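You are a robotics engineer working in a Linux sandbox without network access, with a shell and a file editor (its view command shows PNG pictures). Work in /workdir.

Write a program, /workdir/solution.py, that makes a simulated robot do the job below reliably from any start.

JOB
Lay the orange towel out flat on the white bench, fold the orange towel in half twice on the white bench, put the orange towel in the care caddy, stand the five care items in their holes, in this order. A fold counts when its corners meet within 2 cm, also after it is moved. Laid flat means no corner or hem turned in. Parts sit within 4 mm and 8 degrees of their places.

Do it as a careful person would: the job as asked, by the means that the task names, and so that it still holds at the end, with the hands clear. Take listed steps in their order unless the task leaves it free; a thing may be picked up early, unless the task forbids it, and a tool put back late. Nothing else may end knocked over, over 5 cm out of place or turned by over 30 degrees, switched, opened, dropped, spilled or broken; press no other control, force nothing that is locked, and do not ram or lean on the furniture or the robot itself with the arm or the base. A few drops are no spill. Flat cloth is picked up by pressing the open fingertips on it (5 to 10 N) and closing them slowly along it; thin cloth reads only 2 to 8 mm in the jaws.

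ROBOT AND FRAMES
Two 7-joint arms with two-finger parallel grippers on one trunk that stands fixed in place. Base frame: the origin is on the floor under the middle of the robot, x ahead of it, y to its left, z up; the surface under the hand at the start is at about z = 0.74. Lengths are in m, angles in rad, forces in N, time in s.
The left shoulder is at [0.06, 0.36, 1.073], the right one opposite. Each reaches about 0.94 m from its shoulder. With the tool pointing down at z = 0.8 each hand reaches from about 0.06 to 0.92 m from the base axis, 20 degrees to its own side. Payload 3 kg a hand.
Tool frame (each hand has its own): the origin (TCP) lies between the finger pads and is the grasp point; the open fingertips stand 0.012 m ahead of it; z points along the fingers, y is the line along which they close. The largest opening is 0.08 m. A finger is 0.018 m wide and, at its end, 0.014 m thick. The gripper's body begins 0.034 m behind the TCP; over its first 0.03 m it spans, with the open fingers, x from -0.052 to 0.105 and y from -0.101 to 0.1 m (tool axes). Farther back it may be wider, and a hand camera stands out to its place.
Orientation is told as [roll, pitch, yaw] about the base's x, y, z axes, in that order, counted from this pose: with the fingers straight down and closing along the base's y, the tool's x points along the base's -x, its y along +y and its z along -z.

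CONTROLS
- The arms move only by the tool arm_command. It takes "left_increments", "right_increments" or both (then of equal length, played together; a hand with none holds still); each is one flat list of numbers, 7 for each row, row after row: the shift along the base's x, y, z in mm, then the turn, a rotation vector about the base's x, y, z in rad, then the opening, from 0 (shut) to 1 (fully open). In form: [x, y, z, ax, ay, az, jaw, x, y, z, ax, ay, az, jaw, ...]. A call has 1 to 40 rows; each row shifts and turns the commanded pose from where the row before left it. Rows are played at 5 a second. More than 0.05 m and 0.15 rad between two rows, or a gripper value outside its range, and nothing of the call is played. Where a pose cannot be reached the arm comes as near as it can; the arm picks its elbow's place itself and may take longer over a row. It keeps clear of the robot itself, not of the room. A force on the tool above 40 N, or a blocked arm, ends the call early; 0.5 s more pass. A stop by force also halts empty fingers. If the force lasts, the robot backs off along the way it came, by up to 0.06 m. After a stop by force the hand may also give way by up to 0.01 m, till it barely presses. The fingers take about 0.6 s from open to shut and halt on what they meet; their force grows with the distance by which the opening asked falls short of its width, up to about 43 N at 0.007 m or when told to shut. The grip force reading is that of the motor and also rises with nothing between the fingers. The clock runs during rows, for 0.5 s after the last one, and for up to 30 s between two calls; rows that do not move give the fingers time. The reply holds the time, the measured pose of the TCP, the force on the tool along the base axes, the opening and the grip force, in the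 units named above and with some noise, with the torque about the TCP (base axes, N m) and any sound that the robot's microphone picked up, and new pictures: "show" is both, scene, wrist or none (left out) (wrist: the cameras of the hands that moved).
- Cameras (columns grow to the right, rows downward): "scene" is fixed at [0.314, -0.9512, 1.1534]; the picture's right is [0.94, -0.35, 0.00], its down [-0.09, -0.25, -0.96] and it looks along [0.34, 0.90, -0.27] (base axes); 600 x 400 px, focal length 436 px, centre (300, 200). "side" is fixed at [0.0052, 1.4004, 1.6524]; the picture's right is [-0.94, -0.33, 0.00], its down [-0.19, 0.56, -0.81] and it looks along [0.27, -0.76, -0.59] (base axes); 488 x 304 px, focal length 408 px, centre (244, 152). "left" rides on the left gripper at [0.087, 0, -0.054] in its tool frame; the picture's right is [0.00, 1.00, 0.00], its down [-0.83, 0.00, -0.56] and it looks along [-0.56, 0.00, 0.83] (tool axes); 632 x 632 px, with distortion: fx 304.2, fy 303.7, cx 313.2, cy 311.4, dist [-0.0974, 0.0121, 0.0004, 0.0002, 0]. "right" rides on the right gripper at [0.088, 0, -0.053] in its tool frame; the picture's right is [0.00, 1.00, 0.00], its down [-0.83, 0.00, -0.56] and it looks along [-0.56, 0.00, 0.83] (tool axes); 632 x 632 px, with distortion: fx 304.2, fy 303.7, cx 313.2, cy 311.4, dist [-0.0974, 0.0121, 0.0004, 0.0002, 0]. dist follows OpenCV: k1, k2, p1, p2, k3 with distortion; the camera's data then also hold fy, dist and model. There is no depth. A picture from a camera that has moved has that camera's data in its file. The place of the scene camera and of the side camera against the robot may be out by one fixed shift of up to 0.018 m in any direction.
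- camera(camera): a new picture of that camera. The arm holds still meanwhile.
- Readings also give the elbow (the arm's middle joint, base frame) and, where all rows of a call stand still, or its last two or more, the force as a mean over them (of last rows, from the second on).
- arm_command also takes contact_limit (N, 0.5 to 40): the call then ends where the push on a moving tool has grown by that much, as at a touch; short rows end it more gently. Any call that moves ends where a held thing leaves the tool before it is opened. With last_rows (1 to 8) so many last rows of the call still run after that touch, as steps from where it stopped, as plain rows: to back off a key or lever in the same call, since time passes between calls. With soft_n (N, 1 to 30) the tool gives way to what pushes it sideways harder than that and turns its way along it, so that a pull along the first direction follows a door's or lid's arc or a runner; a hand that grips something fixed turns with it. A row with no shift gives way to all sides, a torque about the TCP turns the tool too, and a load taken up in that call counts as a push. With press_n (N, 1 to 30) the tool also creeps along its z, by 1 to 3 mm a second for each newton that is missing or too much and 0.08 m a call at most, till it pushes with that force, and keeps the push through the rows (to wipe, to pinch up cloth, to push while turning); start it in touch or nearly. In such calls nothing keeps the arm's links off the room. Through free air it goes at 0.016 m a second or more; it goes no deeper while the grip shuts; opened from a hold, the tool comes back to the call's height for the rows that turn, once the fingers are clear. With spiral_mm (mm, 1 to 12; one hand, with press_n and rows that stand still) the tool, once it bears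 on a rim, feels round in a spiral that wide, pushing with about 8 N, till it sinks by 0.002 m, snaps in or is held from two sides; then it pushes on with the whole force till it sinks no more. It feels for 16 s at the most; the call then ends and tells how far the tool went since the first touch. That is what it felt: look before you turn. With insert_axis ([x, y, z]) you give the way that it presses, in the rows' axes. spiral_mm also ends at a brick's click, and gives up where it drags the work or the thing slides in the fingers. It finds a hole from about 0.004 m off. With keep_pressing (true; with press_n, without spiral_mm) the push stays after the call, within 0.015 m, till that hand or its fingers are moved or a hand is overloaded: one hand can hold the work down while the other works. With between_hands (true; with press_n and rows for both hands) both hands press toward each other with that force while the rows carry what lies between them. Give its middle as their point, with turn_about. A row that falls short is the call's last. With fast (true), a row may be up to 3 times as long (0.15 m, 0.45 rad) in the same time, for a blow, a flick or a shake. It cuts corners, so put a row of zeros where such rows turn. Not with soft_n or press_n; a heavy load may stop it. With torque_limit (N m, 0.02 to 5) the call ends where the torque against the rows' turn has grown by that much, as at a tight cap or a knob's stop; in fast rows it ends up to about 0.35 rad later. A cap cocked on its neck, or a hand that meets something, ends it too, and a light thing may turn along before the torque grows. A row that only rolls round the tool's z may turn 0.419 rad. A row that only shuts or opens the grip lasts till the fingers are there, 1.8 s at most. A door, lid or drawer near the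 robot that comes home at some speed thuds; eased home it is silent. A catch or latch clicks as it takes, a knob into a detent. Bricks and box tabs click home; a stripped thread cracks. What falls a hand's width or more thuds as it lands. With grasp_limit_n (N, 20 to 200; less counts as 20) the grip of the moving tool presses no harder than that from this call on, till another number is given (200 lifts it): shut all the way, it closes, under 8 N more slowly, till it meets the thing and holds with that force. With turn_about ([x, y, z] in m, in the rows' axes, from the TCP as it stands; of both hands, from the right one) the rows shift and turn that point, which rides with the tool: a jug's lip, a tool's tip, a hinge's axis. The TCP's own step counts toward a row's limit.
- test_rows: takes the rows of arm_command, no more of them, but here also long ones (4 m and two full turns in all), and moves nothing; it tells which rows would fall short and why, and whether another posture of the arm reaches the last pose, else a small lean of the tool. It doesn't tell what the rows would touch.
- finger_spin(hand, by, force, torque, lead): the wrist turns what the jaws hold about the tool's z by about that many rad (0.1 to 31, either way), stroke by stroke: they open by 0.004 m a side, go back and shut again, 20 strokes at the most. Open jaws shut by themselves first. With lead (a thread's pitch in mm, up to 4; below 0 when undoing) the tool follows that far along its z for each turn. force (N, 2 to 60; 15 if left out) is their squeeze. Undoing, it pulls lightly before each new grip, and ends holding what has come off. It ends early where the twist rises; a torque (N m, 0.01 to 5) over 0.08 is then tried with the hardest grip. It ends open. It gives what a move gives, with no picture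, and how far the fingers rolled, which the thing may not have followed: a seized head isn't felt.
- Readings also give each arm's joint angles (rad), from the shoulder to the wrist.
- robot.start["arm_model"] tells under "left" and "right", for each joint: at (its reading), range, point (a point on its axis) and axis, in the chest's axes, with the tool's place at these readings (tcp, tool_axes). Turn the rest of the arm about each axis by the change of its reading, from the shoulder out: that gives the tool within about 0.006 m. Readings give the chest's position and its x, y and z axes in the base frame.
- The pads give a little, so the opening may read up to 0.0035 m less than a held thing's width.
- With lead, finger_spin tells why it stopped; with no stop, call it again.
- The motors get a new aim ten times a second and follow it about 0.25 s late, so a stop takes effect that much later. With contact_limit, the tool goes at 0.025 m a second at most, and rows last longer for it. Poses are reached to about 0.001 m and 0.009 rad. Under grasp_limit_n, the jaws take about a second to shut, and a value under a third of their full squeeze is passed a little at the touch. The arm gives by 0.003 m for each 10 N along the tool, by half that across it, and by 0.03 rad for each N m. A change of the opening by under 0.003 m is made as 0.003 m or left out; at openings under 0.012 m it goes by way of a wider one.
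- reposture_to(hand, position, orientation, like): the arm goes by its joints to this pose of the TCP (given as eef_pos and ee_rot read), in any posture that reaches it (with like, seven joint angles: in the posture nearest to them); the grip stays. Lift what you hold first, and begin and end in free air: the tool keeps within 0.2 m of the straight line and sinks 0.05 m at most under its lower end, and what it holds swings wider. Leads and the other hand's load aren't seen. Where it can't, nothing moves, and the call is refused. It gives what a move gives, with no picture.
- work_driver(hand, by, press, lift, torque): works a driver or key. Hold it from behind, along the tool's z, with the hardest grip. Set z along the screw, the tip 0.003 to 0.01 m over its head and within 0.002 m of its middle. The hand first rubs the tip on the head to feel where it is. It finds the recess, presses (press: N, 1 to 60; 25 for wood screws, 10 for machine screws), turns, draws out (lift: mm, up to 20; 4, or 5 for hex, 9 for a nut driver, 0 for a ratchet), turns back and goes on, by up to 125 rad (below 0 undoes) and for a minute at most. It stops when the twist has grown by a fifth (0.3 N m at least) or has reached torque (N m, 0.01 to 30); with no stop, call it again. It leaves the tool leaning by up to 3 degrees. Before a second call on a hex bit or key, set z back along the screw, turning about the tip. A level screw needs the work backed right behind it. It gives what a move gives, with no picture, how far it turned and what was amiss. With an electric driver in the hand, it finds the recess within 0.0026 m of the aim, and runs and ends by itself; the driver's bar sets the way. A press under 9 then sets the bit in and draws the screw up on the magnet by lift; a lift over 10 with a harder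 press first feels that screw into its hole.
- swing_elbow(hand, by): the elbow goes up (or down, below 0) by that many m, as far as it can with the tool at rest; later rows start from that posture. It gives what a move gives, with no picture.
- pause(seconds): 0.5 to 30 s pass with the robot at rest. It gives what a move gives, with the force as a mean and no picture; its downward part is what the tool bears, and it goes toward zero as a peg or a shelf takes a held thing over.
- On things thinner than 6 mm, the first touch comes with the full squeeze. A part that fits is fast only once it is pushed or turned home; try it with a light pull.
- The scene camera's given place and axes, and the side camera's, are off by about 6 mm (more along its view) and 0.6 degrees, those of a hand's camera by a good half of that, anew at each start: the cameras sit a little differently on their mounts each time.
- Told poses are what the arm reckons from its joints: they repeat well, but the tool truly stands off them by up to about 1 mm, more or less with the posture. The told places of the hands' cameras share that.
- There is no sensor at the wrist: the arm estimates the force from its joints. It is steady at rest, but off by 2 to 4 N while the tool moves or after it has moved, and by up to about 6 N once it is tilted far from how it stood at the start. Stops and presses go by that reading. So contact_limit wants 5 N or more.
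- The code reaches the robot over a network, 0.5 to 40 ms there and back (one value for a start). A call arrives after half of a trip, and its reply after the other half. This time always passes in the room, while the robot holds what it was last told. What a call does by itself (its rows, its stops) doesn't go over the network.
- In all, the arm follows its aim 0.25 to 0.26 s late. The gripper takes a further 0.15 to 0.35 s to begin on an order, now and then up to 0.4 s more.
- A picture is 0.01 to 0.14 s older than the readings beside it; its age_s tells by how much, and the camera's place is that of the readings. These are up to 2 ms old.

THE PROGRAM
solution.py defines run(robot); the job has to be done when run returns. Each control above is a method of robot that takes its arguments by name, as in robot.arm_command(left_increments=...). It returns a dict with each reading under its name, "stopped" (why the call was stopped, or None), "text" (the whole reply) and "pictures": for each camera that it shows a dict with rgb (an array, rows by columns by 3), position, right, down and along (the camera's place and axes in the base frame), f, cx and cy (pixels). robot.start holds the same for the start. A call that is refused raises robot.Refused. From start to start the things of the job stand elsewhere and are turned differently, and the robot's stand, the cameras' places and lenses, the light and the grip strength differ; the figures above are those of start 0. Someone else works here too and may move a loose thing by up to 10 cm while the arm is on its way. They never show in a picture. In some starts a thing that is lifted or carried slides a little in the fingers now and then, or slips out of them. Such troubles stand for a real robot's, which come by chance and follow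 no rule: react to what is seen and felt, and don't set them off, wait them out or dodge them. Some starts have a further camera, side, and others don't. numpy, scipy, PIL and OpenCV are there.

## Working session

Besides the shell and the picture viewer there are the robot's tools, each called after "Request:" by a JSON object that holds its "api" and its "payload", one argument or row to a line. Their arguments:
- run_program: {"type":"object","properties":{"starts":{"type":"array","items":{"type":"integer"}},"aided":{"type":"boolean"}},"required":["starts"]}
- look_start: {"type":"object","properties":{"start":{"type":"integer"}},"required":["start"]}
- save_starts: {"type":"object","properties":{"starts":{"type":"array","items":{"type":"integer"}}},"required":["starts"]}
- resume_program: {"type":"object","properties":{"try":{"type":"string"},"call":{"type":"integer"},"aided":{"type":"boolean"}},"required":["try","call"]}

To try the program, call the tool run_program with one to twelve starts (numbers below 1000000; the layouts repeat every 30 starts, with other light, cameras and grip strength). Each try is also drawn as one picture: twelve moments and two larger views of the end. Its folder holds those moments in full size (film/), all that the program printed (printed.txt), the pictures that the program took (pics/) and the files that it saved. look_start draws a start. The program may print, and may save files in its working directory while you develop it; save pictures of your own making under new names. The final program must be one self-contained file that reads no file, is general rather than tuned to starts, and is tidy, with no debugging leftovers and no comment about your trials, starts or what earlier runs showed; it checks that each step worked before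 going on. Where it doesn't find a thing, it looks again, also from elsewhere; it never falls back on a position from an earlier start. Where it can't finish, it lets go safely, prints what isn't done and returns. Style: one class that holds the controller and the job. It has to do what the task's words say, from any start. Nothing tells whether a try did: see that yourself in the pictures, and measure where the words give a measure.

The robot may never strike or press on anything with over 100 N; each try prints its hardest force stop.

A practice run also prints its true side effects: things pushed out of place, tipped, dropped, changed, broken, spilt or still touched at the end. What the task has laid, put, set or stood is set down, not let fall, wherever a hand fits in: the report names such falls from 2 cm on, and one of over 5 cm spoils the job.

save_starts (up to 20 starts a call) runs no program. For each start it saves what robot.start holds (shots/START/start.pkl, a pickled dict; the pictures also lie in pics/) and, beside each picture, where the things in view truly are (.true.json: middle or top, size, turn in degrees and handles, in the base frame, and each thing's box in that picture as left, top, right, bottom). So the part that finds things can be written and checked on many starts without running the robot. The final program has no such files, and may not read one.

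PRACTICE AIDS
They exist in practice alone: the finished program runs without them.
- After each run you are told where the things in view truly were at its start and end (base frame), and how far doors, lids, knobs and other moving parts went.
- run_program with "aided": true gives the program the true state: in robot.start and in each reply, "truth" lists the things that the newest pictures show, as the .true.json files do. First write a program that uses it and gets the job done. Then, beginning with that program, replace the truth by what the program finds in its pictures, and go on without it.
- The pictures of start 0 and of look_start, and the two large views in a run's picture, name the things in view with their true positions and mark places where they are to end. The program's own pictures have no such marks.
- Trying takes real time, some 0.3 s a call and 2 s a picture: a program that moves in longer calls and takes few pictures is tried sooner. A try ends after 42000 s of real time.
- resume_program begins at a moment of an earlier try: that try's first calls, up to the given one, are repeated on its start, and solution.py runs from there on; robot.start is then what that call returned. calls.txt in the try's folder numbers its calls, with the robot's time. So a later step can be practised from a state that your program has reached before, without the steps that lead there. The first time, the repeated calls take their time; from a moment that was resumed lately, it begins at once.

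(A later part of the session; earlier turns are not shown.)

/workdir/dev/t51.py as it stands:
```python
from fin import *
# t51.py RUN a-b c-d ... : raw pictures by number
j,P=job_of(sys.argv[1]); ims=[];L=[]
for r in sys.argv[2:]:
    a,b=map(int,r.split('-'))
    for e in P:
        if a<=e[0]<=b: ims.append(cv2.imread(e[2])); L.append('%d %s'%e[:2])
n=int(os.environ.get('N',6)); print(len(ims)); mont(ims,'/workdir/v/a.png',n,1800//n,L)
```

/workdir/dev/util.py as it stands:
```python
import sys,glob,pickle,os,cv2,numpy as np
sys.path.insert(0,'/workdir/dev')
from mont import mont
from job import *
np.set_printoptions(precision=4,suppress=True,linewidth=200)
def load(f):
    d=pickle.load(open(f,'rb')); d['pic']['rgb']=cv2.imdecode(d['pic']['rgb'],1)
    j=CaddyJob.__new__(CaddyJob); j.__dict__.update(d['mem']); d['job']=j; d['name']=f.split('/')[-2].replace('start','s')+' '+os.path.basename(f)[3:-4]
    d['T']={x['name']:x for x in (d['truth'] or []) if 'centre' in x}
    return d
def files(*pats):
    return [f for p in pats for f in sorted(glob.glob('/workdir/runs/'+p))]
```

```bash
cd /workdir/dev; cat p5_items.py p9_tail.py
```

```text
    # ------------------------------------------------------------------ the care items in pictures

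    @staticmethod
    def ring(width, square, centre=(0.0, 0.0), length=None):
        """Points round a circle or a rectangle, with their outward normals: rows of x, y, nx, ny."""
        if not square:
            normals = toward(np.arange(32) * np.pi / 16).T
            return np.c_[centre + normals * width / 2, normals]
        half = np.array([length or width, width]) / 2
        normals = np.repeat([[1.0, 0.0], [0.0, 1.0], [-1.0, 0.0], [0.0, -1.0]], 8, axis=0)
        sideways = np.abs(normals[:, ::-1]) * np.tile(np.linspace(-0.8, 0.8, 8), 4)[:, None]
        return np.c_[centre + (normals + sideways) * half, normals]

    def fit_edges(self, picture, shape, z, xy, reach, angles):
        """Lays a shape's edges on those in the picture, within `reach` of xy: place, angle and how well they agree."""
        cell = 0.0005
        low = np.asarray(xy) - (np.linalg.norm(shape[:, :2], axis=1).max() + reach + 0.012)
        view = np.log(self.top_down(picture, low, 2 * np.asarray(xy) - low, z, cell=cell).astype(np.float32) + 12)

        def best(blur, xy, reach, step, angles):
            slopes = np.stack(np.gradient(cv2.GaussianBlur(view, (0, 0), blur), axis=(0, 1)), -1) * blur
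            shifts = np.arange(-reach, reach + step / 2, step)
            places = xy + np.stack(np.meshgrid(shifts, shifts), -1).reshape(-1, 2)
            found = []
            for angle in angles:
                turn = np.array([toward(angle), perp(toward(angle))])
                cells = np.rint((places[:, None] + shape[:, :2] @ turn - low) / cell).astype(int)
                across = np.einsum("pkcn,kn->pkc", slopes[cells[..., 0], cells[..., 1]], shape[:, 2:] @ turn)
                strength = np.linalg.norm(across, axis=2)
                scores = (strength / (strength + 0.05)).mean(1)
                found.append((scores.max(), angle, places[scores.argmax()]))
            return max(found, key=lambda one: one[0])

        _, angle, xy = best(2.5, xy, reach, 0.001, angles)
        spacing = angles[1] - angles[0] if len(angles) > 1 else 0.0
        score, angle, xy = best(1.3, xy, 0.001, 0.00025, np.unique(angle + spacing * np.linspace(-0.8, 0.8, 9)))
        return xy, angle, score

    def hole(self, item):
        return self.caddy_point(HOLE_ALONG, item.hole[0])

    def in_caddy(self, point, start=-CADDY_SIZE[0] / 2):
        """Whether a point lies over the caddy, and farther along it than `start`."""
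        offset, along = point[:2] - self.caddy["middle"], self.caddy["along"]
        return start < offset @ along < CADDY_SIZE[0] / 2 + 0.007 and abs(cross(along, offset)) < CADDY_SIZE[1] / 2 + 0.005

    def find_rack(self, picture):
        """Corrects the caddy's place by the rims of the holes and the rack's long sides."""
        near, far = np.subtract(RACK_ALONG, HOLE_ALONG)
        sides = [(x, y, 1.0, 0.0) for x in (near, far) for y in np.linspace(-0.1, 0.1, 20)]
        shape = np.vstack([self.ring(item.hole[1], item.square, (0.0, item.hole[0])) for item in ITEMS] + [sides])
        xy, angle, score = self.fit_edges(picture, shape, RACK_Z, self.caddy_point(HOLE_ALONG, 0), 0.012,
                                          heading(self.caddy["along"]) + np.linspace(-0.06, 0.06, 7))
        if score < 0.25:
            return False
        self.caddy = {"middle": xy - HOLE_ALONG * toward(angle), "along": toward(angle)}
        return True

    def coloured(self, picture, low, high):
        """The pixels, clear of the fingers, whose log(red / green), log(blue / green) and log(brightness) lie in a range."""
        tone = np.log(self.balanced(picture))
        colours = np.dstack([tone[..., 0] - tone[..., 1], tone[..., 2] - tone[..., 1], tone.max(2)])
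        match = ((colours > low) & (colours < high)).all(2)
        match[385:] = False
        return match

    def wood(self, picture):
        return self.opened(self.coloured(picture, *WOOD), 5)

    def patches(self, picture, item):
        """How much each pixel looks like the middle of the item's telltale patch, and the best sight lines to it."""
        match = self.coloured(picture, item.low, item.high).astype(np.float32)
        size = picture["f"] * item.parts[-1][2] / (picture["position"][2] - BENCH_Z - item.mark)
        likeness = cv2.GaussianBlur(match, (0, 0), size / 3) - cv2.GaussianBlur(match, (0, 0), size)
        peaks = (likeness > 0.12) & (likeness >= cv2.dilate(likeness, np.ones((11, 11))))
        if item is BRUSH:
            peaks &= cv2.distanceTransform((~self.wood(picture)).astype(np.uint8), cv2.DIST_L2, 3) < 1.2 * size
        peaks = np.argwhere(peaks)[np.argsort(-likeness[peaks])]
        lines = self.sight_lines(picture, peaks[:, ::-1]) @ picture["axes"] if len(peaks) else np.zeros((0, 3))
        spots = picture["position"] + lines * (RACK_Z + item.mark - picture["position"][2]) / lines[:, 2:]
        return likeness, [unit(line) for line in lines[spots[:, 0] > self.near_x - 0.01][:12]]

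    def has_handle(self, bristles, woods):
        """Whether two pictures show the brush's wooden handle, running from its bristles to where it can rest."""
        ways = np.array([[*np.cos(slope) * toward(angle), np.sin(slope)] for angle in np.arange(36) * np.pi / 18
                         for slope in (-np.pi / 2, -1.0, -0.5, -0.25, 0.0, 0.25, 0.5)])
        feet = bristles[2] + BRUSH.mark * ways[:, 2]
        ways = ways[(feet > BENCH_Z - 0.012) & (feet < RACK_Z + 0.022)]
        points = bristles + ways[:, None] * np.linspace(0.025, 0.05, 6)[:, None]
        shares = [wood[tuple(self.pixels(picture, points).T[::-1])].mean(0) for picture, wood in woods]
        return bool((np.sort(shares, axis=0)[-2] > 0.8).any())

    def locate(self, item, pictures):
        """The place of the item's telltale patch, where sight lines from two pictures meet; or None."""
        seen = [(picture, *self.patches(picture, item)) for picture in pictures]
        found = []
        for (first, _, lines), (second, _, others) in combinations(seen, 2):
            for a, b in product(lines, others):
                s, t = np.linalg.lstsq(np.c_[a, -b], second["position"] - first["position"], rcond=None)[0]
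                ends = first["position"] + s * a, second["position"] + t * b
                point = np.mean(ends, axis=0)
                if (dist(*ends) < 0.006 and BENCH_Z - 0.012 < point[2] < RACK_Z + item.mark + 0.01
                        and point[0] > self.near_x - 0.03 and point[1] > self.right_y - 0.03):
                    votes = sorted(likeness[tuple(self.pixels(picture, point)[::-1])] for picture, likeness, _ in seen)
                    found.append((sum(votes[-3:]), point))
        points = [point for score, point in sorted(found, key=lambda one: -one[0]) if score > (0.4 if item is BRUSH else 0.7)]
        if item is BRUSH:       # much else is black too, and the bristles hardly show against the rack
            woods = [(picture, self.wood(picture)) for picture in pictures]
            points = (p for p in [np.r_[self.hole(item), FLOOR_Z + item.mark]] + points if self.has_handle(p, woods))
        return next(iter(points), None)

    def find_items(self):
        """The caddy and every item that can be found, looking from more places while one is missing."""
        self.park("right")
        pictures, places = [], {}
        views = ((0.2, 0.6), (0.13, 0.74), (0.22, 0.84), (0.3, 0.66), (0.12, 0.5), (0.16, 0.98), (0.4, 0.8), (0.15, 0.33))
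        for dx, dy in views:
            pictures.append(self.look_down("left", (self.near_x + dx, self.right_y + dy), 0.4))
            if len(pictures) == 1 and not self.find_rack(pictures[0]):
                self.look_for_caddy()
            if len(pictures) >= 3:
                found = {item: self.locate(item, pictures) for item in ITEMS if item not in places}
                places.update({item: point for item, point in found.items() if point is not None})
                if len(places) == len(ITEMS):
                    break
        return places

    def in_hole(self, item, mark):
        return dist(mark[:2], self.hole(item)) < 0.009 and abs(mark[2] - item.mark - FLOOR_Z) < 0.011

    @staticmethod
    def top_of(item, mark):
        """The top of an item if it stands: on the bench, on the stock board or on something higher."""
        foot = mark[2] - item.mark + 0.002
        return np.r_[mark[:2], (foot if foot > BOARD_Z + 0.007 else np.clip(foot, BENCH_Z, BOARD_Z)) + item.parts[-1][1]]

    def look_over(self, hand, point, yaw):
        """A picture from straight above a point, at about that yaw if the hand needn't lean for it."""
        camera = np.array([point[0], point[1], max(point[2] + 0.13, 0.95)])
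        goals = []
        for turn in np.linspace(-2.0, 2.0, 9):
            tcp = camera.copy()
            for _ in range(4):
                goal = self.aloft(hand, tcp, tcp[2], yaw + turn)
                tcp += camera - goal[:3] - axes_of(goal) @ CAMERA
            cramped = max(0.28 - dist(goal[:2], self.shoulder[OTHER[hand]][:2]), 0)
            goals.append((np.linalg.norm(goal[3:5]) + 0.05 * abs(turn) + 5 * cramped, goal))
        self.travel(hand, min(goals, key=lambda pair: pair[0])[1])
        return self.snap(hand)

    def look_at_item(self, hand, item, mark, yaw):
        """A close look: whether the item stands, the place of its top and its angle; None if it is not there."""
        top, (_, height, width) = self.top_of(item, mark), item.parts[-1]
        picture = self.look_over(hand, top, yaw)
        lines = self.patches(picture, item)[1]
        spots = [picture["position"] + line * (mark[2] - picture["position"][2]) / line[2] for line in lines]
        mark = next((spot for spot in spots if dist(spot, mark) < 0.025), mark)
        readings = []
        if mark[2] > BENCH_Z + item.mark - 0.018:
            angles = np.arange(18) * np.pi / 36 if item.square else [0.0]
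            xy, angle, score = self.fit_edges(picture, self.ring(width, item.square), top[2] - 0.001, mark[:2], 0.011, angles)
            readings.append((score, True, np.r_[xy, top[2]], angle))
        if mark[2] < BENCH_Z + item.mark - 0.004 or self.in_caddy(mark, RACK_ALONG[0] - 0.01):
            patch = height / 2 if len(item.parts) == 1 else height - 0.007
            z = max(mark[2] + 0.002 - (width / 2 if item.square else 0.0), BENCH_Z + width / 2)
            shape = np.vstack([self.ring(w, True, ((a + b) / 2 - patch, 0.0), b - a) for a, b, w in item.parts])
            xy, angle, score = self.fit_edges(picture, shape, z + (width / 2 if item.square else 0.0), mark[:2], 0.011,
                                              np.arange(72) * np.pi / 36)
            readings.append((score, False, np.r_[xy + (height - patch) * toward(angle), z], angle))
        score, *reading = max(readings, key=lambda one: one[0])
        return reading if score > 0.45 else None

    # ------------------------------------------------------------------ handling the care items

    def obstacles(self, places, but):
        """Points on the caddy's rim, on the rack's edge and on the other items."""
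        points = [[*self.caddy_point(RACK_ALONG[0], y), RACK_Z] for y in np.linspace(-0.11, 0.11, 40)]
        for inset, share, side in product((0.0, 0.005), np.linspace(-1, 1, 50), (-1, 1)):
            half = np.divide(CADDY_SIZE, 2) - inset
            points += [[*self.caddy_point(*half * way), BENCH_Z + CADDY_HEIGHT] for way in ((share, side), (side, share))]
        for item, mark in places.items():
            if item is not but:
                foot = min(self.top_of(item, mark)[2] - item.parts[-1][1], mark[2] - item.mark + 0.018)
                points += [[*p, foot + top] for _, top, width in item.parts
                           for p in self.ring(width, False, mark[:2])[::4, :2]]
        return np.array(points)

    @staticmethod
    def clearance(at, opening, points):
        """Room between points and the fingers, body and camera of a hand."""
        x, y, z = ((points - at[:3]) @ axes_of(at)).T
        fingers = np.max([np.abs(x) - 0.012, np.abs(y) - opening / 2 - 0.016 - 1.5 * np.maximum(-z - 0.008, 0), z - TIP], 0)
        body = np.max([-0.052 - x, x - 0.105, np.abs(y) - 0.1, z + 0.034], 0)
        return float(np.minimum(fingers, body).min())

    def hand_for(self, item, point):
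        """The hand that can stand upright at the point; if both can, one that also gets to the item's hole."""
        def slack(hand, xy):
            return 0.245 - abs(self.stretch(hand, xy, point[2]) - 0.46)

        return max(HANDS, key=lambda h: (slack(h, point) > 0, slack(h, self.hole(item)) > 0, h == "left", slack(h, point)))

    def grasp_pose(self, hand, item, top, places, angle=None):
        """The upright grasp with the most room round it, and that room. `angle` is that of a square item's sides."""
        middle = self.middle_yaw(hand, top)
        yaws = np.arange(-16, 16) * np.pi / 8 if angle is None else angle + np.arange(-5, 6) * np.pi / 2
        points = self.obstacles(places, item)
        grasps = [pose(top, top[2] - item.grip, yaw) for yaw in yaws if abs(yaw - middle) < 2.4]
        rooms = [self.clearance(at, item.parts[-1][2] + 0.024, points) for at in grasps]
        return max(zip(grasps, rooms), key=lambda pair: min(pair[1], 0.01) - 0.001 * abs(pair[0][5] - middle))

    def holds(self, hand, item):
        return self.jaw[hand] == 0 and any(abs(self.width(hand) - width) < 0.006 for _, _, width in item.parts)

    def release(self, hand):
        """Opens the fingers a little and draws them straight back."""
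        self.set_jaws([hand], min(self.width(hand) + 0.014, OPEN))
        at = self.here(hand)
        back = at - np.r_[0.04 * axes_of(at)[:, 2], 0, 0, 0]
        self.go(hand, back, back + [0, 0, 0.06, 0, 0, 0], step=0.02)

    def close_on(self, hand, item, at):
        """Goes in along the fingers, grips and lifts; False if the hand met something or holds nothing."""
        before = at - np.r_[0.03 * axes_of(at)[:, 2], 0, 0, 0]
        if self.go(hand, before + [0, 0, 0.02, 0, 0, 0], before, step=0.025):
            if not self.go(hand, at, step=0.004, contact_limit=7):      # the fingertips may have met what it lies on
                self.go(hand, self.raised(hand, 0.004))
            if dist(self.here(hand)[:3], at[:3]) < 0.012:
                self.set_jaws([hand], 0.0)
        if self.holds(hand, item):
            self.go(hand, self.raised(hand, 0.035), step=0.012)
        if not self.holds(hand, item):
            self.release(hand)
        return self.holds(hand, item)

    def set_down(self, hand, foot, yaw=None, tilt=0.0):
        """Puts the held item, whose foot is that far under the TCP, on the free bench right of the caddy."""
        xy = np.array([self.near_x + 0.2, self.wall_y() - 0.25] if tilt else [self.near_x + 0.12, self.wall_y() - 0.115])
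        yaw = self.azimuth(hand, xy) - SIDE[hand] * np.pi / 2 if yaw is None else yaw
        self.travel(hand, pose(xy, 0.87 + foot, yaw), 0.87 + foot)
        self.go(hand, *[tilted(xy, z + foot, yaw, tilt) for z in (0.85, BENCH_Z + 0.025)], step=0.03)
        if self.width(hand) > 0.01:
            self.go(hand, tilted(xy, BENCH_Z + TIP, yaw, tilt), step=0.005, contact_limit=6)
        self.release(hand)

    def draw_out(self, item, top, angle, points):
        """Presses the shut fingertips on a lying item that is hemmed in, and rolls or draws it to where there is room."""
        hand, height = self.hand_for(item, top), item.parts[-1][1]
        axis = top[:2] - np.outer(np.linspace(0, height, 5), toward(angle))
        at_edge = axis[:, 0].min() <= self.near_x + 0.07
        ways = [way for way in toward(angle + np.arange(8) * np.pi / 4).T if way[0] > 0 or not at_edge]
        way = max(ways, key=lambda way: np.sqrt(cdist(axis + 0.02 * way, points[:, :2]).min(1)).sum())
        presses = [pose(top[:2] - (height - (start + end) / 2) * toward(angle) + 0.003 * way, top[2] + width / 2 + TIP,
                        self.middle_yaw(hand, top) + turn)
                   for start, end, width in item.parts for turn in sorted(np.arange(-6, 7) * np.pi / 8, key=abs)]
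        at = max(presses, key=lambda at: min(self.clearance(at - [0, 0, 0.005, 0, 0, 0], 0.0, points), 0.003))
        self.park(OTHER[hand], far=True)
        self.jaw[hand] = 0.0
        if self.travel(hand, at + [0, 0, 0.08, 0, 0, 0], 0.93) and self.go(hand, at + [0, 0, 0.02, 0, 0, 0], step=0.02):
            self.go(hand, at - [0, 0, 0.014, 0, 0, 0], step=0.003, contact_limit=5)
            if self.here(hand)[2] > at[2] - 0.009:
                self.play({hand: [[*4 * way, 0, 0, 0, 0, 0]] * 8}, press_n=5)
        self.go(hand, self.raised(hand, 0.1), step=0.025)

    def set_upright(self, item, top, angle, places):
        """One step toward standing a lying item up: room is made, it is carried to the free bench, or it is turned."""
        height, points, options = item.parts[-1][1], self.obstacles(places, item), []
        if item.square and np.cos(angle) < 0:       # the two ends of a block are alike
            top, angle = top - np.r_[height * toward(angle), 0], angle + np.pi
        z = max(top[2] + 0.003, BENCH_Z + 0.017)
        # the hand, how far from the top it grips, whether it is turned round, and how far its fingers lean to the foot
        grasps = list(product(HANDS, (0.012, 0.04, height - 0.012), (0, 1), [0.0]))
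        if top[0] > self.near_x + 0.08:
            grasps.append(("right", 0.009, 0, 0.65))
        for hand, back, turned, lean in grasps:
            spot = top[:2] - back * toward(angle)
            middle = self.middle_yaw(hand, spot)
            at = tilted(spot, z, middle + wrap(angle + turned * np.pi - middle), -lean)
            opening = max(w for a, b, w in item.parts if a - 0.015 < height - back < b + 0.015) + 0.014
            room = self.clearance(at, opening, points)
            if (room > (0.003 if lean else -0.002) and abs(at[5] - middle) < 2.6
                    and 0.215 < self.stretch(hand, spot, z, at[3:5] @ toward(self.azimuth(hand, spot))) < 0.7):
                end = (height - back, None, np.pi / 2 - lean) if lean else (0.02, -SIDE[hand] * turned * np.pi)
                options.append((lean + min(room, 0.006) - 0.02 * abs(back - 0.04), hand, at, opening, end))
        for _, hand, at, opening, end in sorted(options, key=lambda option: -option[0])[:2]:
            self.park(OTHER[hand], far=True)
            self.jaw[hand] = opening
            if self.travel(hand, at + [0, 0, 0.14, 0, 0, 0], 0.93) and self.close_on(hand, item, at):
                self.set_down(hand, *end)
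                return
            self.park(hand, far=True)
        self.draw_out(item, top, angle, points)

    def leave_edge(self, hand, item, places):
        """From near the bench's edge, an item is first taken in low over the caddy's rim; True if it is still held."""
        at, z = self.here(hand), BENCH_Z + CADDY_HEIGHT + 0.014 + item.parts[-1][1] - item.grip
        way = np.linspace(at[:2], self.caddy_point(-0.08, 0.02), 20)
        if at[0] < self.near_x + 0.1 and all(cdist(way, [mark[:2]]).min() > 0.046
                                             for other, mark in places.items() if other is not item):
            self.go(hand, pose(at, z, at[5]), self.aloft(hand, way[-1], z, at[5]), step=0.03)
        return self.holds(hand, item)

    def insert(self, hand, item):
        """Carries the held item to the rack and lowers it into its hole; False if it doesn't get it in.

        Where the foot meets the rim it is lifted and tried a little aside: dragged, it would tilt or shift the caddy.
        """
        foot = item.parts[-1][1] - item.grip

        def over(xy, z):
            return self.aloft(hand, xy, z + foot, heading(self.caddy["along"]) - SIDE[hand] * np.pi / 2)

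        self.travel(hand, over(self.caddy_point(0.065, -SIDE[hand] * 0.075), 0.85), 0.85 + foot)
        if not (self.holds(hand, item) and self.find_rack(self.snap(hand))):
            return False
        self.go(hand, over(self.hole(item), 0.85), step=0.025)
        level = RACK_Z + 0.012
        offsets = [(0.0015 * row, 0.0017 * (column + row % 2 / 2)) for row in range(-2, 3) for column in range(-3, 4)]
        for along, across in sorted(offsets, key=lambda offset: np.hypot(1.3 * offset[0], offset[1]))[:23]:
            spot = self.caddy_point(HOLE_ALONG + along, item.hole[0] + across)
            self.go(hand, over(spot, level + 0.004), step=0.025, rest=1)
            if not self.holds(hand, item):
                return False
            self.go(hand, over(spot, FLOOR_Z - 0.004), step=0.003, contact_limit=6)
            level = self.here(hand)[2] - foot
            if level < RACK_Z - 0.008:
                self.play({hand: [[0] * 7] * 10}, press_n=8)
                if self.here(hand)[2] - foot < FLOOR_Z - 0.0055:        # it hangs askew, beside the hole
                    return False
                self.release(hand)
                return True
            self.go(hand, self.raised(hand, 0.004))
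        return False

    def stand(self, item, places):
        """One go at an item; True if it was felt to sink into its hole."""
        top = self.top_of(item, places[item])
        hand = self.hand_for(item, top)
        self.park(OTHER[hand], far=True)
        self.jaw[hand] = item.parts[-1][2] + 0.024
        reading = self.look_at_item(hand, item, places[item], self.grasp_pose(hand, item, top, places)[0][5])
        if reading is None:
            return False
        stands, top, angle = reading
        if not stands:
            self.set_upright(item, top, angle, places)
        elif self.close_on(hand, item, self.grasp_pose(hand, item, top, places, angle if item.square else None)[0]):
            # what has fallen into the caddy may lean there, and is first stood on the bench
            if (not self.in_caddy(top) and self.stretch(hand, self.hole(item), top[2]) < 0.705
                    and self.leave_edge(hand, item, places) and self.insert(hand, item)):
                return True
            if self.holds(hand, item):
                self.set_down(hand, item.parts[-1][1] - item.grip)
            else:
                self.release(hand)
        return False

    def turn_of(self, item, places):
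        """Low for an item that is in the way of the others, then for one that stands with room round it."""
        mark = places[item]
        if self.in_caddy(mark) or mark[1] < self.caddy["middle"][1]:
            return 0
        top = self.top_of(item, mark)
        if mark[2] < BENCH_Z + item.mark - 0.012:
            return 3
        return 1 if self.grasp_pose(self.hand_for(item, top), item, top, places)[1] > 0.003 else 2

    def stand_items(self):
        """Stands the items in their holes and checks after each where they all are."""
        tries, seated = dict.fromkeys(ITEMS, 0), dict.fromkeys(ITEMS, False)
        while True:
            places = self.find_items()
            left = [item for item in ITEMS if not (seated[item] and item in places and self.in_hole(item, places[item]))]
            if not left:
                return
            choice = [item for item in left if item in places and tries[item] < 14]
            if not choice:
                raise RuntimeError("not in its hole: " + ", ".join(item.name for item in left))
            item = min(choice, key=lambda item: (tries[item] // 7, self.turn_of(item, places)))
            tries[item] += 1
            seated[item] = self.stand(item, places)


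    # ------------------------------------------------------------------ the job

    def withdraw(self):
        """Sets down whatever the hands still hold and takes them clear of the bench."""
        if self.caddy is not None:
            for hand in HANDS:
                if self.jaw[hand] == 0 and self.width(hand) > 0.015:
                    self.set_down(hand, 0.085)
            self.put_down()
        for hand in HANDS:
            self.park(hand, far=True)

    def run(self):
        to_do = ["lay the towel flat, fold it twice and put it in the caddy", "stand the care items in their holes"]
        try:
            self.survey()
            if not any(self.fold_and_stow(margin) for margin in np.linspace(0.009, 0.014, 8)):
                raise RuntimeError("the folds did not come out neat")
            del to_do[0]
            self.stand_items()
            to_do = ["leave the towel neatly folded"]
            if not self.lies_stowed():
                raise RuntimeError("it no longer looks so, and cannot be folded anew past the standing items")
            print("Done: the folded towel is in the caddy and the five care items stand in their holes.")
        except Exception as reason:     # whatever went wrong, the hands still have to let go safely
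            print(f"Not done: {'; '.join(to_do)} ({reason}).")
        with suppress(self.robot.Refused):
            self.withdraw()


def run(robot):
    CaddyJob(robot).run()
```

View /workdir/v/a.png

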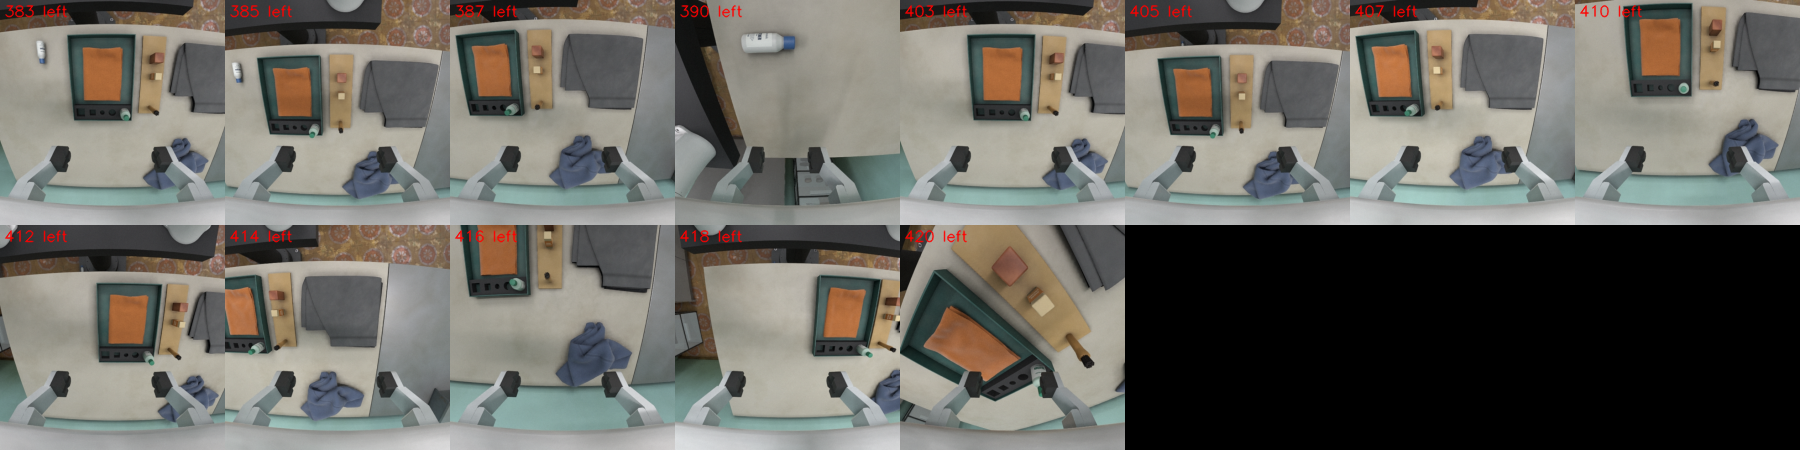

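```bash
cd /workdir/runs/084_start784; sed -n 345,405p calls.txt | cut -c1-220; ls pics | tr '\n' ' ' | cut -c1-3000
```

```text
345 697.5 s arm_command
346 698.8 s arm_command
347 700.0 s arm_command
348 703.1 s arm_command
349 707.0 s arm_command
350 708.2 s arm_command
351 709.9 s arm_command
352 714.7 s arm_command
353 718.2 s arm_command
354 718.2 s camera
355 719.8 s arm_command
356 719.8 s camera
357 721.0 s arm_command
358 721.0 s camera
359 723.8 s arm_command
360 723.9 s camera
361 726.6 s arm_command
362 726.7 s camera
363 730.5 s arm_command
364 730.6 s camera
365 733.7 s arm_command
366 733.7 s camera
367 737.1 s arm_command
368 737.2 s camera
369 741.2 s arm_command
370 741.2 s camera
371 743.4 s arm_command
372 745.5 s arm_command
373 747.1 s arm_command
374 748.4 s arm_command
375 749.6 s arm_command
376 751.5 s arm_command
377 753.5 s arm_command
378 753.5 s camera
379 755.0 s arm_command
380 755.0 s camera
381 756.2 s arm_command
382 756.2 s camera
383 759.9 s arm_command
384 760.0 s camera
385 762.7 s arm_command
386 762.7 s camera
387 766.5 s arm_command
388 766.6 s camera
389 769.7 s arm_command
390 769.8 s camera
391 773.9 s arm_command
392 774.0 s camera
393 778.0 s arm_command
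394 778.1 s camera
395 780.2 s arm_command
396 782.4 s arm_command
397 784.1 s arm_command
398 785.5 s arm_command
399 787.4 s arm_command
400 790.4 s arm_command
401 790.4 s camera
402 792.6 s arm_command
403 792.7 s camera
404 794.2 s arm_command
405 794.2 s camera
000_left.json 000_left.png 000_right.json 000_right.png 000_scene.json 000_scene.png 000_side.json 000_side.png 003_right.json 003_right.png 006_right.json 006_right.png 008_right.json 008_right.png 012_left.json 012_left.png 014_left.json 014_left.png 018_right.json 018_right.png 021_right.json 021_right.png 041_left.json 041_left.png 043_left.json 043_left.png 056_right.json 056_right.png 058_right.json 058_right.png 072_right.json 072_right.png 074_right.json 074_right.png 096_right.json 096_right.png 099_right.json 099_right.png 101_right.json 101_right.png 122_right.json 122_right.png 124_right.json 124_right.png 133_right.json 133_right.png 141_right.json 141_right.png 151_right.json 151_right.png 160_right.json 160_right.png 162_left.json 162_left.png 164_right.json 164_right.png 185_right.json 185_right.png 187_right.json 187_right.png 196_right.json 196_right.png 203_right.json 203_right.png 206_right.json 206_right.png 215_right.json 215_right.png 217_right.json 217_right.png 226_right.json 226_right.png 233_right.json 233_right.png 235_right.json 235_right.png 239_right.json 239_right.png 241_right.json 241_right.png 246_right.json 246_right.png 248_right.json 248_right.png 256_right.json 256_right.png 258_left.json 258_left.png 262_right.json 262_right.png 273_right.json 273_right.png 275_right.json 275_right.png 291_right.json 291_right.png 293_right.json 293_right.png 302_right.json 302_right.png 305_right.json 305_right.png 307_right.json 307_right.png 309_right.json 309_right.png 312_left.json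 312_left.png 314_left.json 314_left.png 318_left.json 318_left.png 320_left.json 320_left.png 326_left.json 326_left.png 335_left.json 335_left.png 337_left.json 337_left.png 339_left.json 339_left.png 342_right.json 342_right.png 354_left.json 354_left.png 356_left.json 356_left.png 358_left.json 358_left.png 361_right.json 361_right.png 383_left.json 383_left.png 385_left.json 385_left.png 387_left.json 387_left.png 390_left.json 390_left.png 403_left.json 403_left.png 405_left.json 405_left.png 407_left.json 407_left.png 410_left.json 410_left.png 412_left.json 412_left.png 414_left.json 414_left.png 416_left.json 416_left.png 418_left.json 418_left.png 420_left.json 420_left.png 428_left.json 428_left.png 430_left.json 430_left.png 432_left.json 432_left.png 434_left.json 434_left.png 437_left.json 437_left.png 439_left.json 439_left.png 441_left.json 441_left.png 443_left.json 443_left.png 445_left.json 445_left.png 452_left.json 452_left.png 454_left.json 454_left.png 456_left.json 456_left.png 458_left.json 458_left.png 460_left.json 460_left.png 463_left.json 463_left.png 465_left.json 465_left.png 467_left.json 467_left.png 471_right.json 471_right.png 481_left.json 481_left.png 483_left.json 483_left.png 487_left.json 487_left.png 489_left.json 489_left.png 491_left.json 491_left.png 493_left.json 493_left.png 495_left.json 495_left.png 497_left.json 497_left.png 500_right.json 500_right.png 508_left.json 508_left.png 510_left.json
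```

```bash
cd /workdir/dev; N=5 python t51.py 084_start784 312-390; sed -n 285,372p ../runs/084_start784/calls.txt | awk '{printf "%s:%s:%s ", $1,$2,substr($4,1,3)}'; cat fin.py
```

```text
17
285:571.1:arm 286:572.9:arm 287:574.6:arm 288:578.0:arm 289:578.0:cam 290:579.5:arm 291:579.5:cam 292:580.7:arm 293:580.8:cam 294:584.1:arm 295:589.1:arm 296:589.1:cam 297:593.9:arm 298:596.0:arm 299:597.4:arm 300:598.5:arm 301:600.3:arm 302:601.6:arm 303:603.6:arm 304:607.8:arm 305:612.5:rep 306:615.2:arm 307:615.2:cam 308:616.8:arm 309:616.8:cam 310:618.0:arm 311:618.0:cam 312:621.8:arm 313:626.7:arm 314:626.7:cam 315:628.3:arm 316:629.8:arm 317:632.0:arm 318:633.8:arm 319:635.7:arm 320:637.4:arm 321:642.0:arm 322:646.7:arm 323:648.2:arm 324:650.4:arm 325:651.7:arm 326:652.9:arm 327:656.1:arm 328:657.5:arm 329:659.5:arm 330:660.8:arm 331:662.6:arm 332:668.3:arm 333:674.4:rep 334:677.3:arm 335:677.3:cam 336:678.8:arm 337:678.9:cam 338:680.0:arm 339:680.1:cam 340:685.1:arm 341:685.1:cam 342:690.8:arm 343:693.8:arm 344:695.3:arm 345:697.5:arm 346:698.8:arm 347:700.0:arm 348:703.1:arm 349:707.0:arm 350:708.2:arm 351:709.9:arm 352:714.7:arm 353:718.2:arm 354:718.2:cam 355:719.8:arm 356:719.8:cam 357:721.0:arm 358:721.0:cam 359:723.8:arm 360:723.9:cam 361:726.6:arm 362:726.7:cam 363:730.5:arm 364:730.6:cam 365:733.7:arm 366:733.7:cam 367:737.1:arm 368:737.2:cam 369:741.2:arm 370:741.2:cam 371:743.4:arm 372:745.5:arm from util import *
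import json
def pics(run):
    d='/workdir/runs/%s/pics/'%run
    return sorted([(int(os.path.basename(f).split('_')[0]),os.path.basename(f).split('_')[1][:-4],f) for f in glob.glob(d+'*.png') if os.path.basename(f).split('_')[1][:-4] in HANDS])
def pic(j,e):
    p=json.load(open(e[2][:-3]+'json')); p['rgb']=cv2.imread(e[2])[:,:,::-1].copy()
    j.call=lambda *a,**k:{'pictures':{e[1]:p}}
    return j.snap(e[1])
def job_of(run):
    P=[e for e in pics(run) if e[0]>0]; j=CaddyJob.__new__(CaddyJob); j.mount={h:np.zeros(3) for h in HANDS}; j.shoulder={h:np.array([.06,.36*SIDE[h],1.073]) for h in HANDS}
    R=[e for e in P if e[1]=='right']; Lf=[e for e in P if e[1]=='left']
    j.find_bench(pic(j,R[0])); j.calibrate('right',pic(j,R[1])); j.look_down=lambda *a:pic(j,R[2]); j.measure_edge(); j.calibrate('left',pic(j,Lf[0])); j.find_caddy(pic(j,Lf[1]))
    return j,P
```

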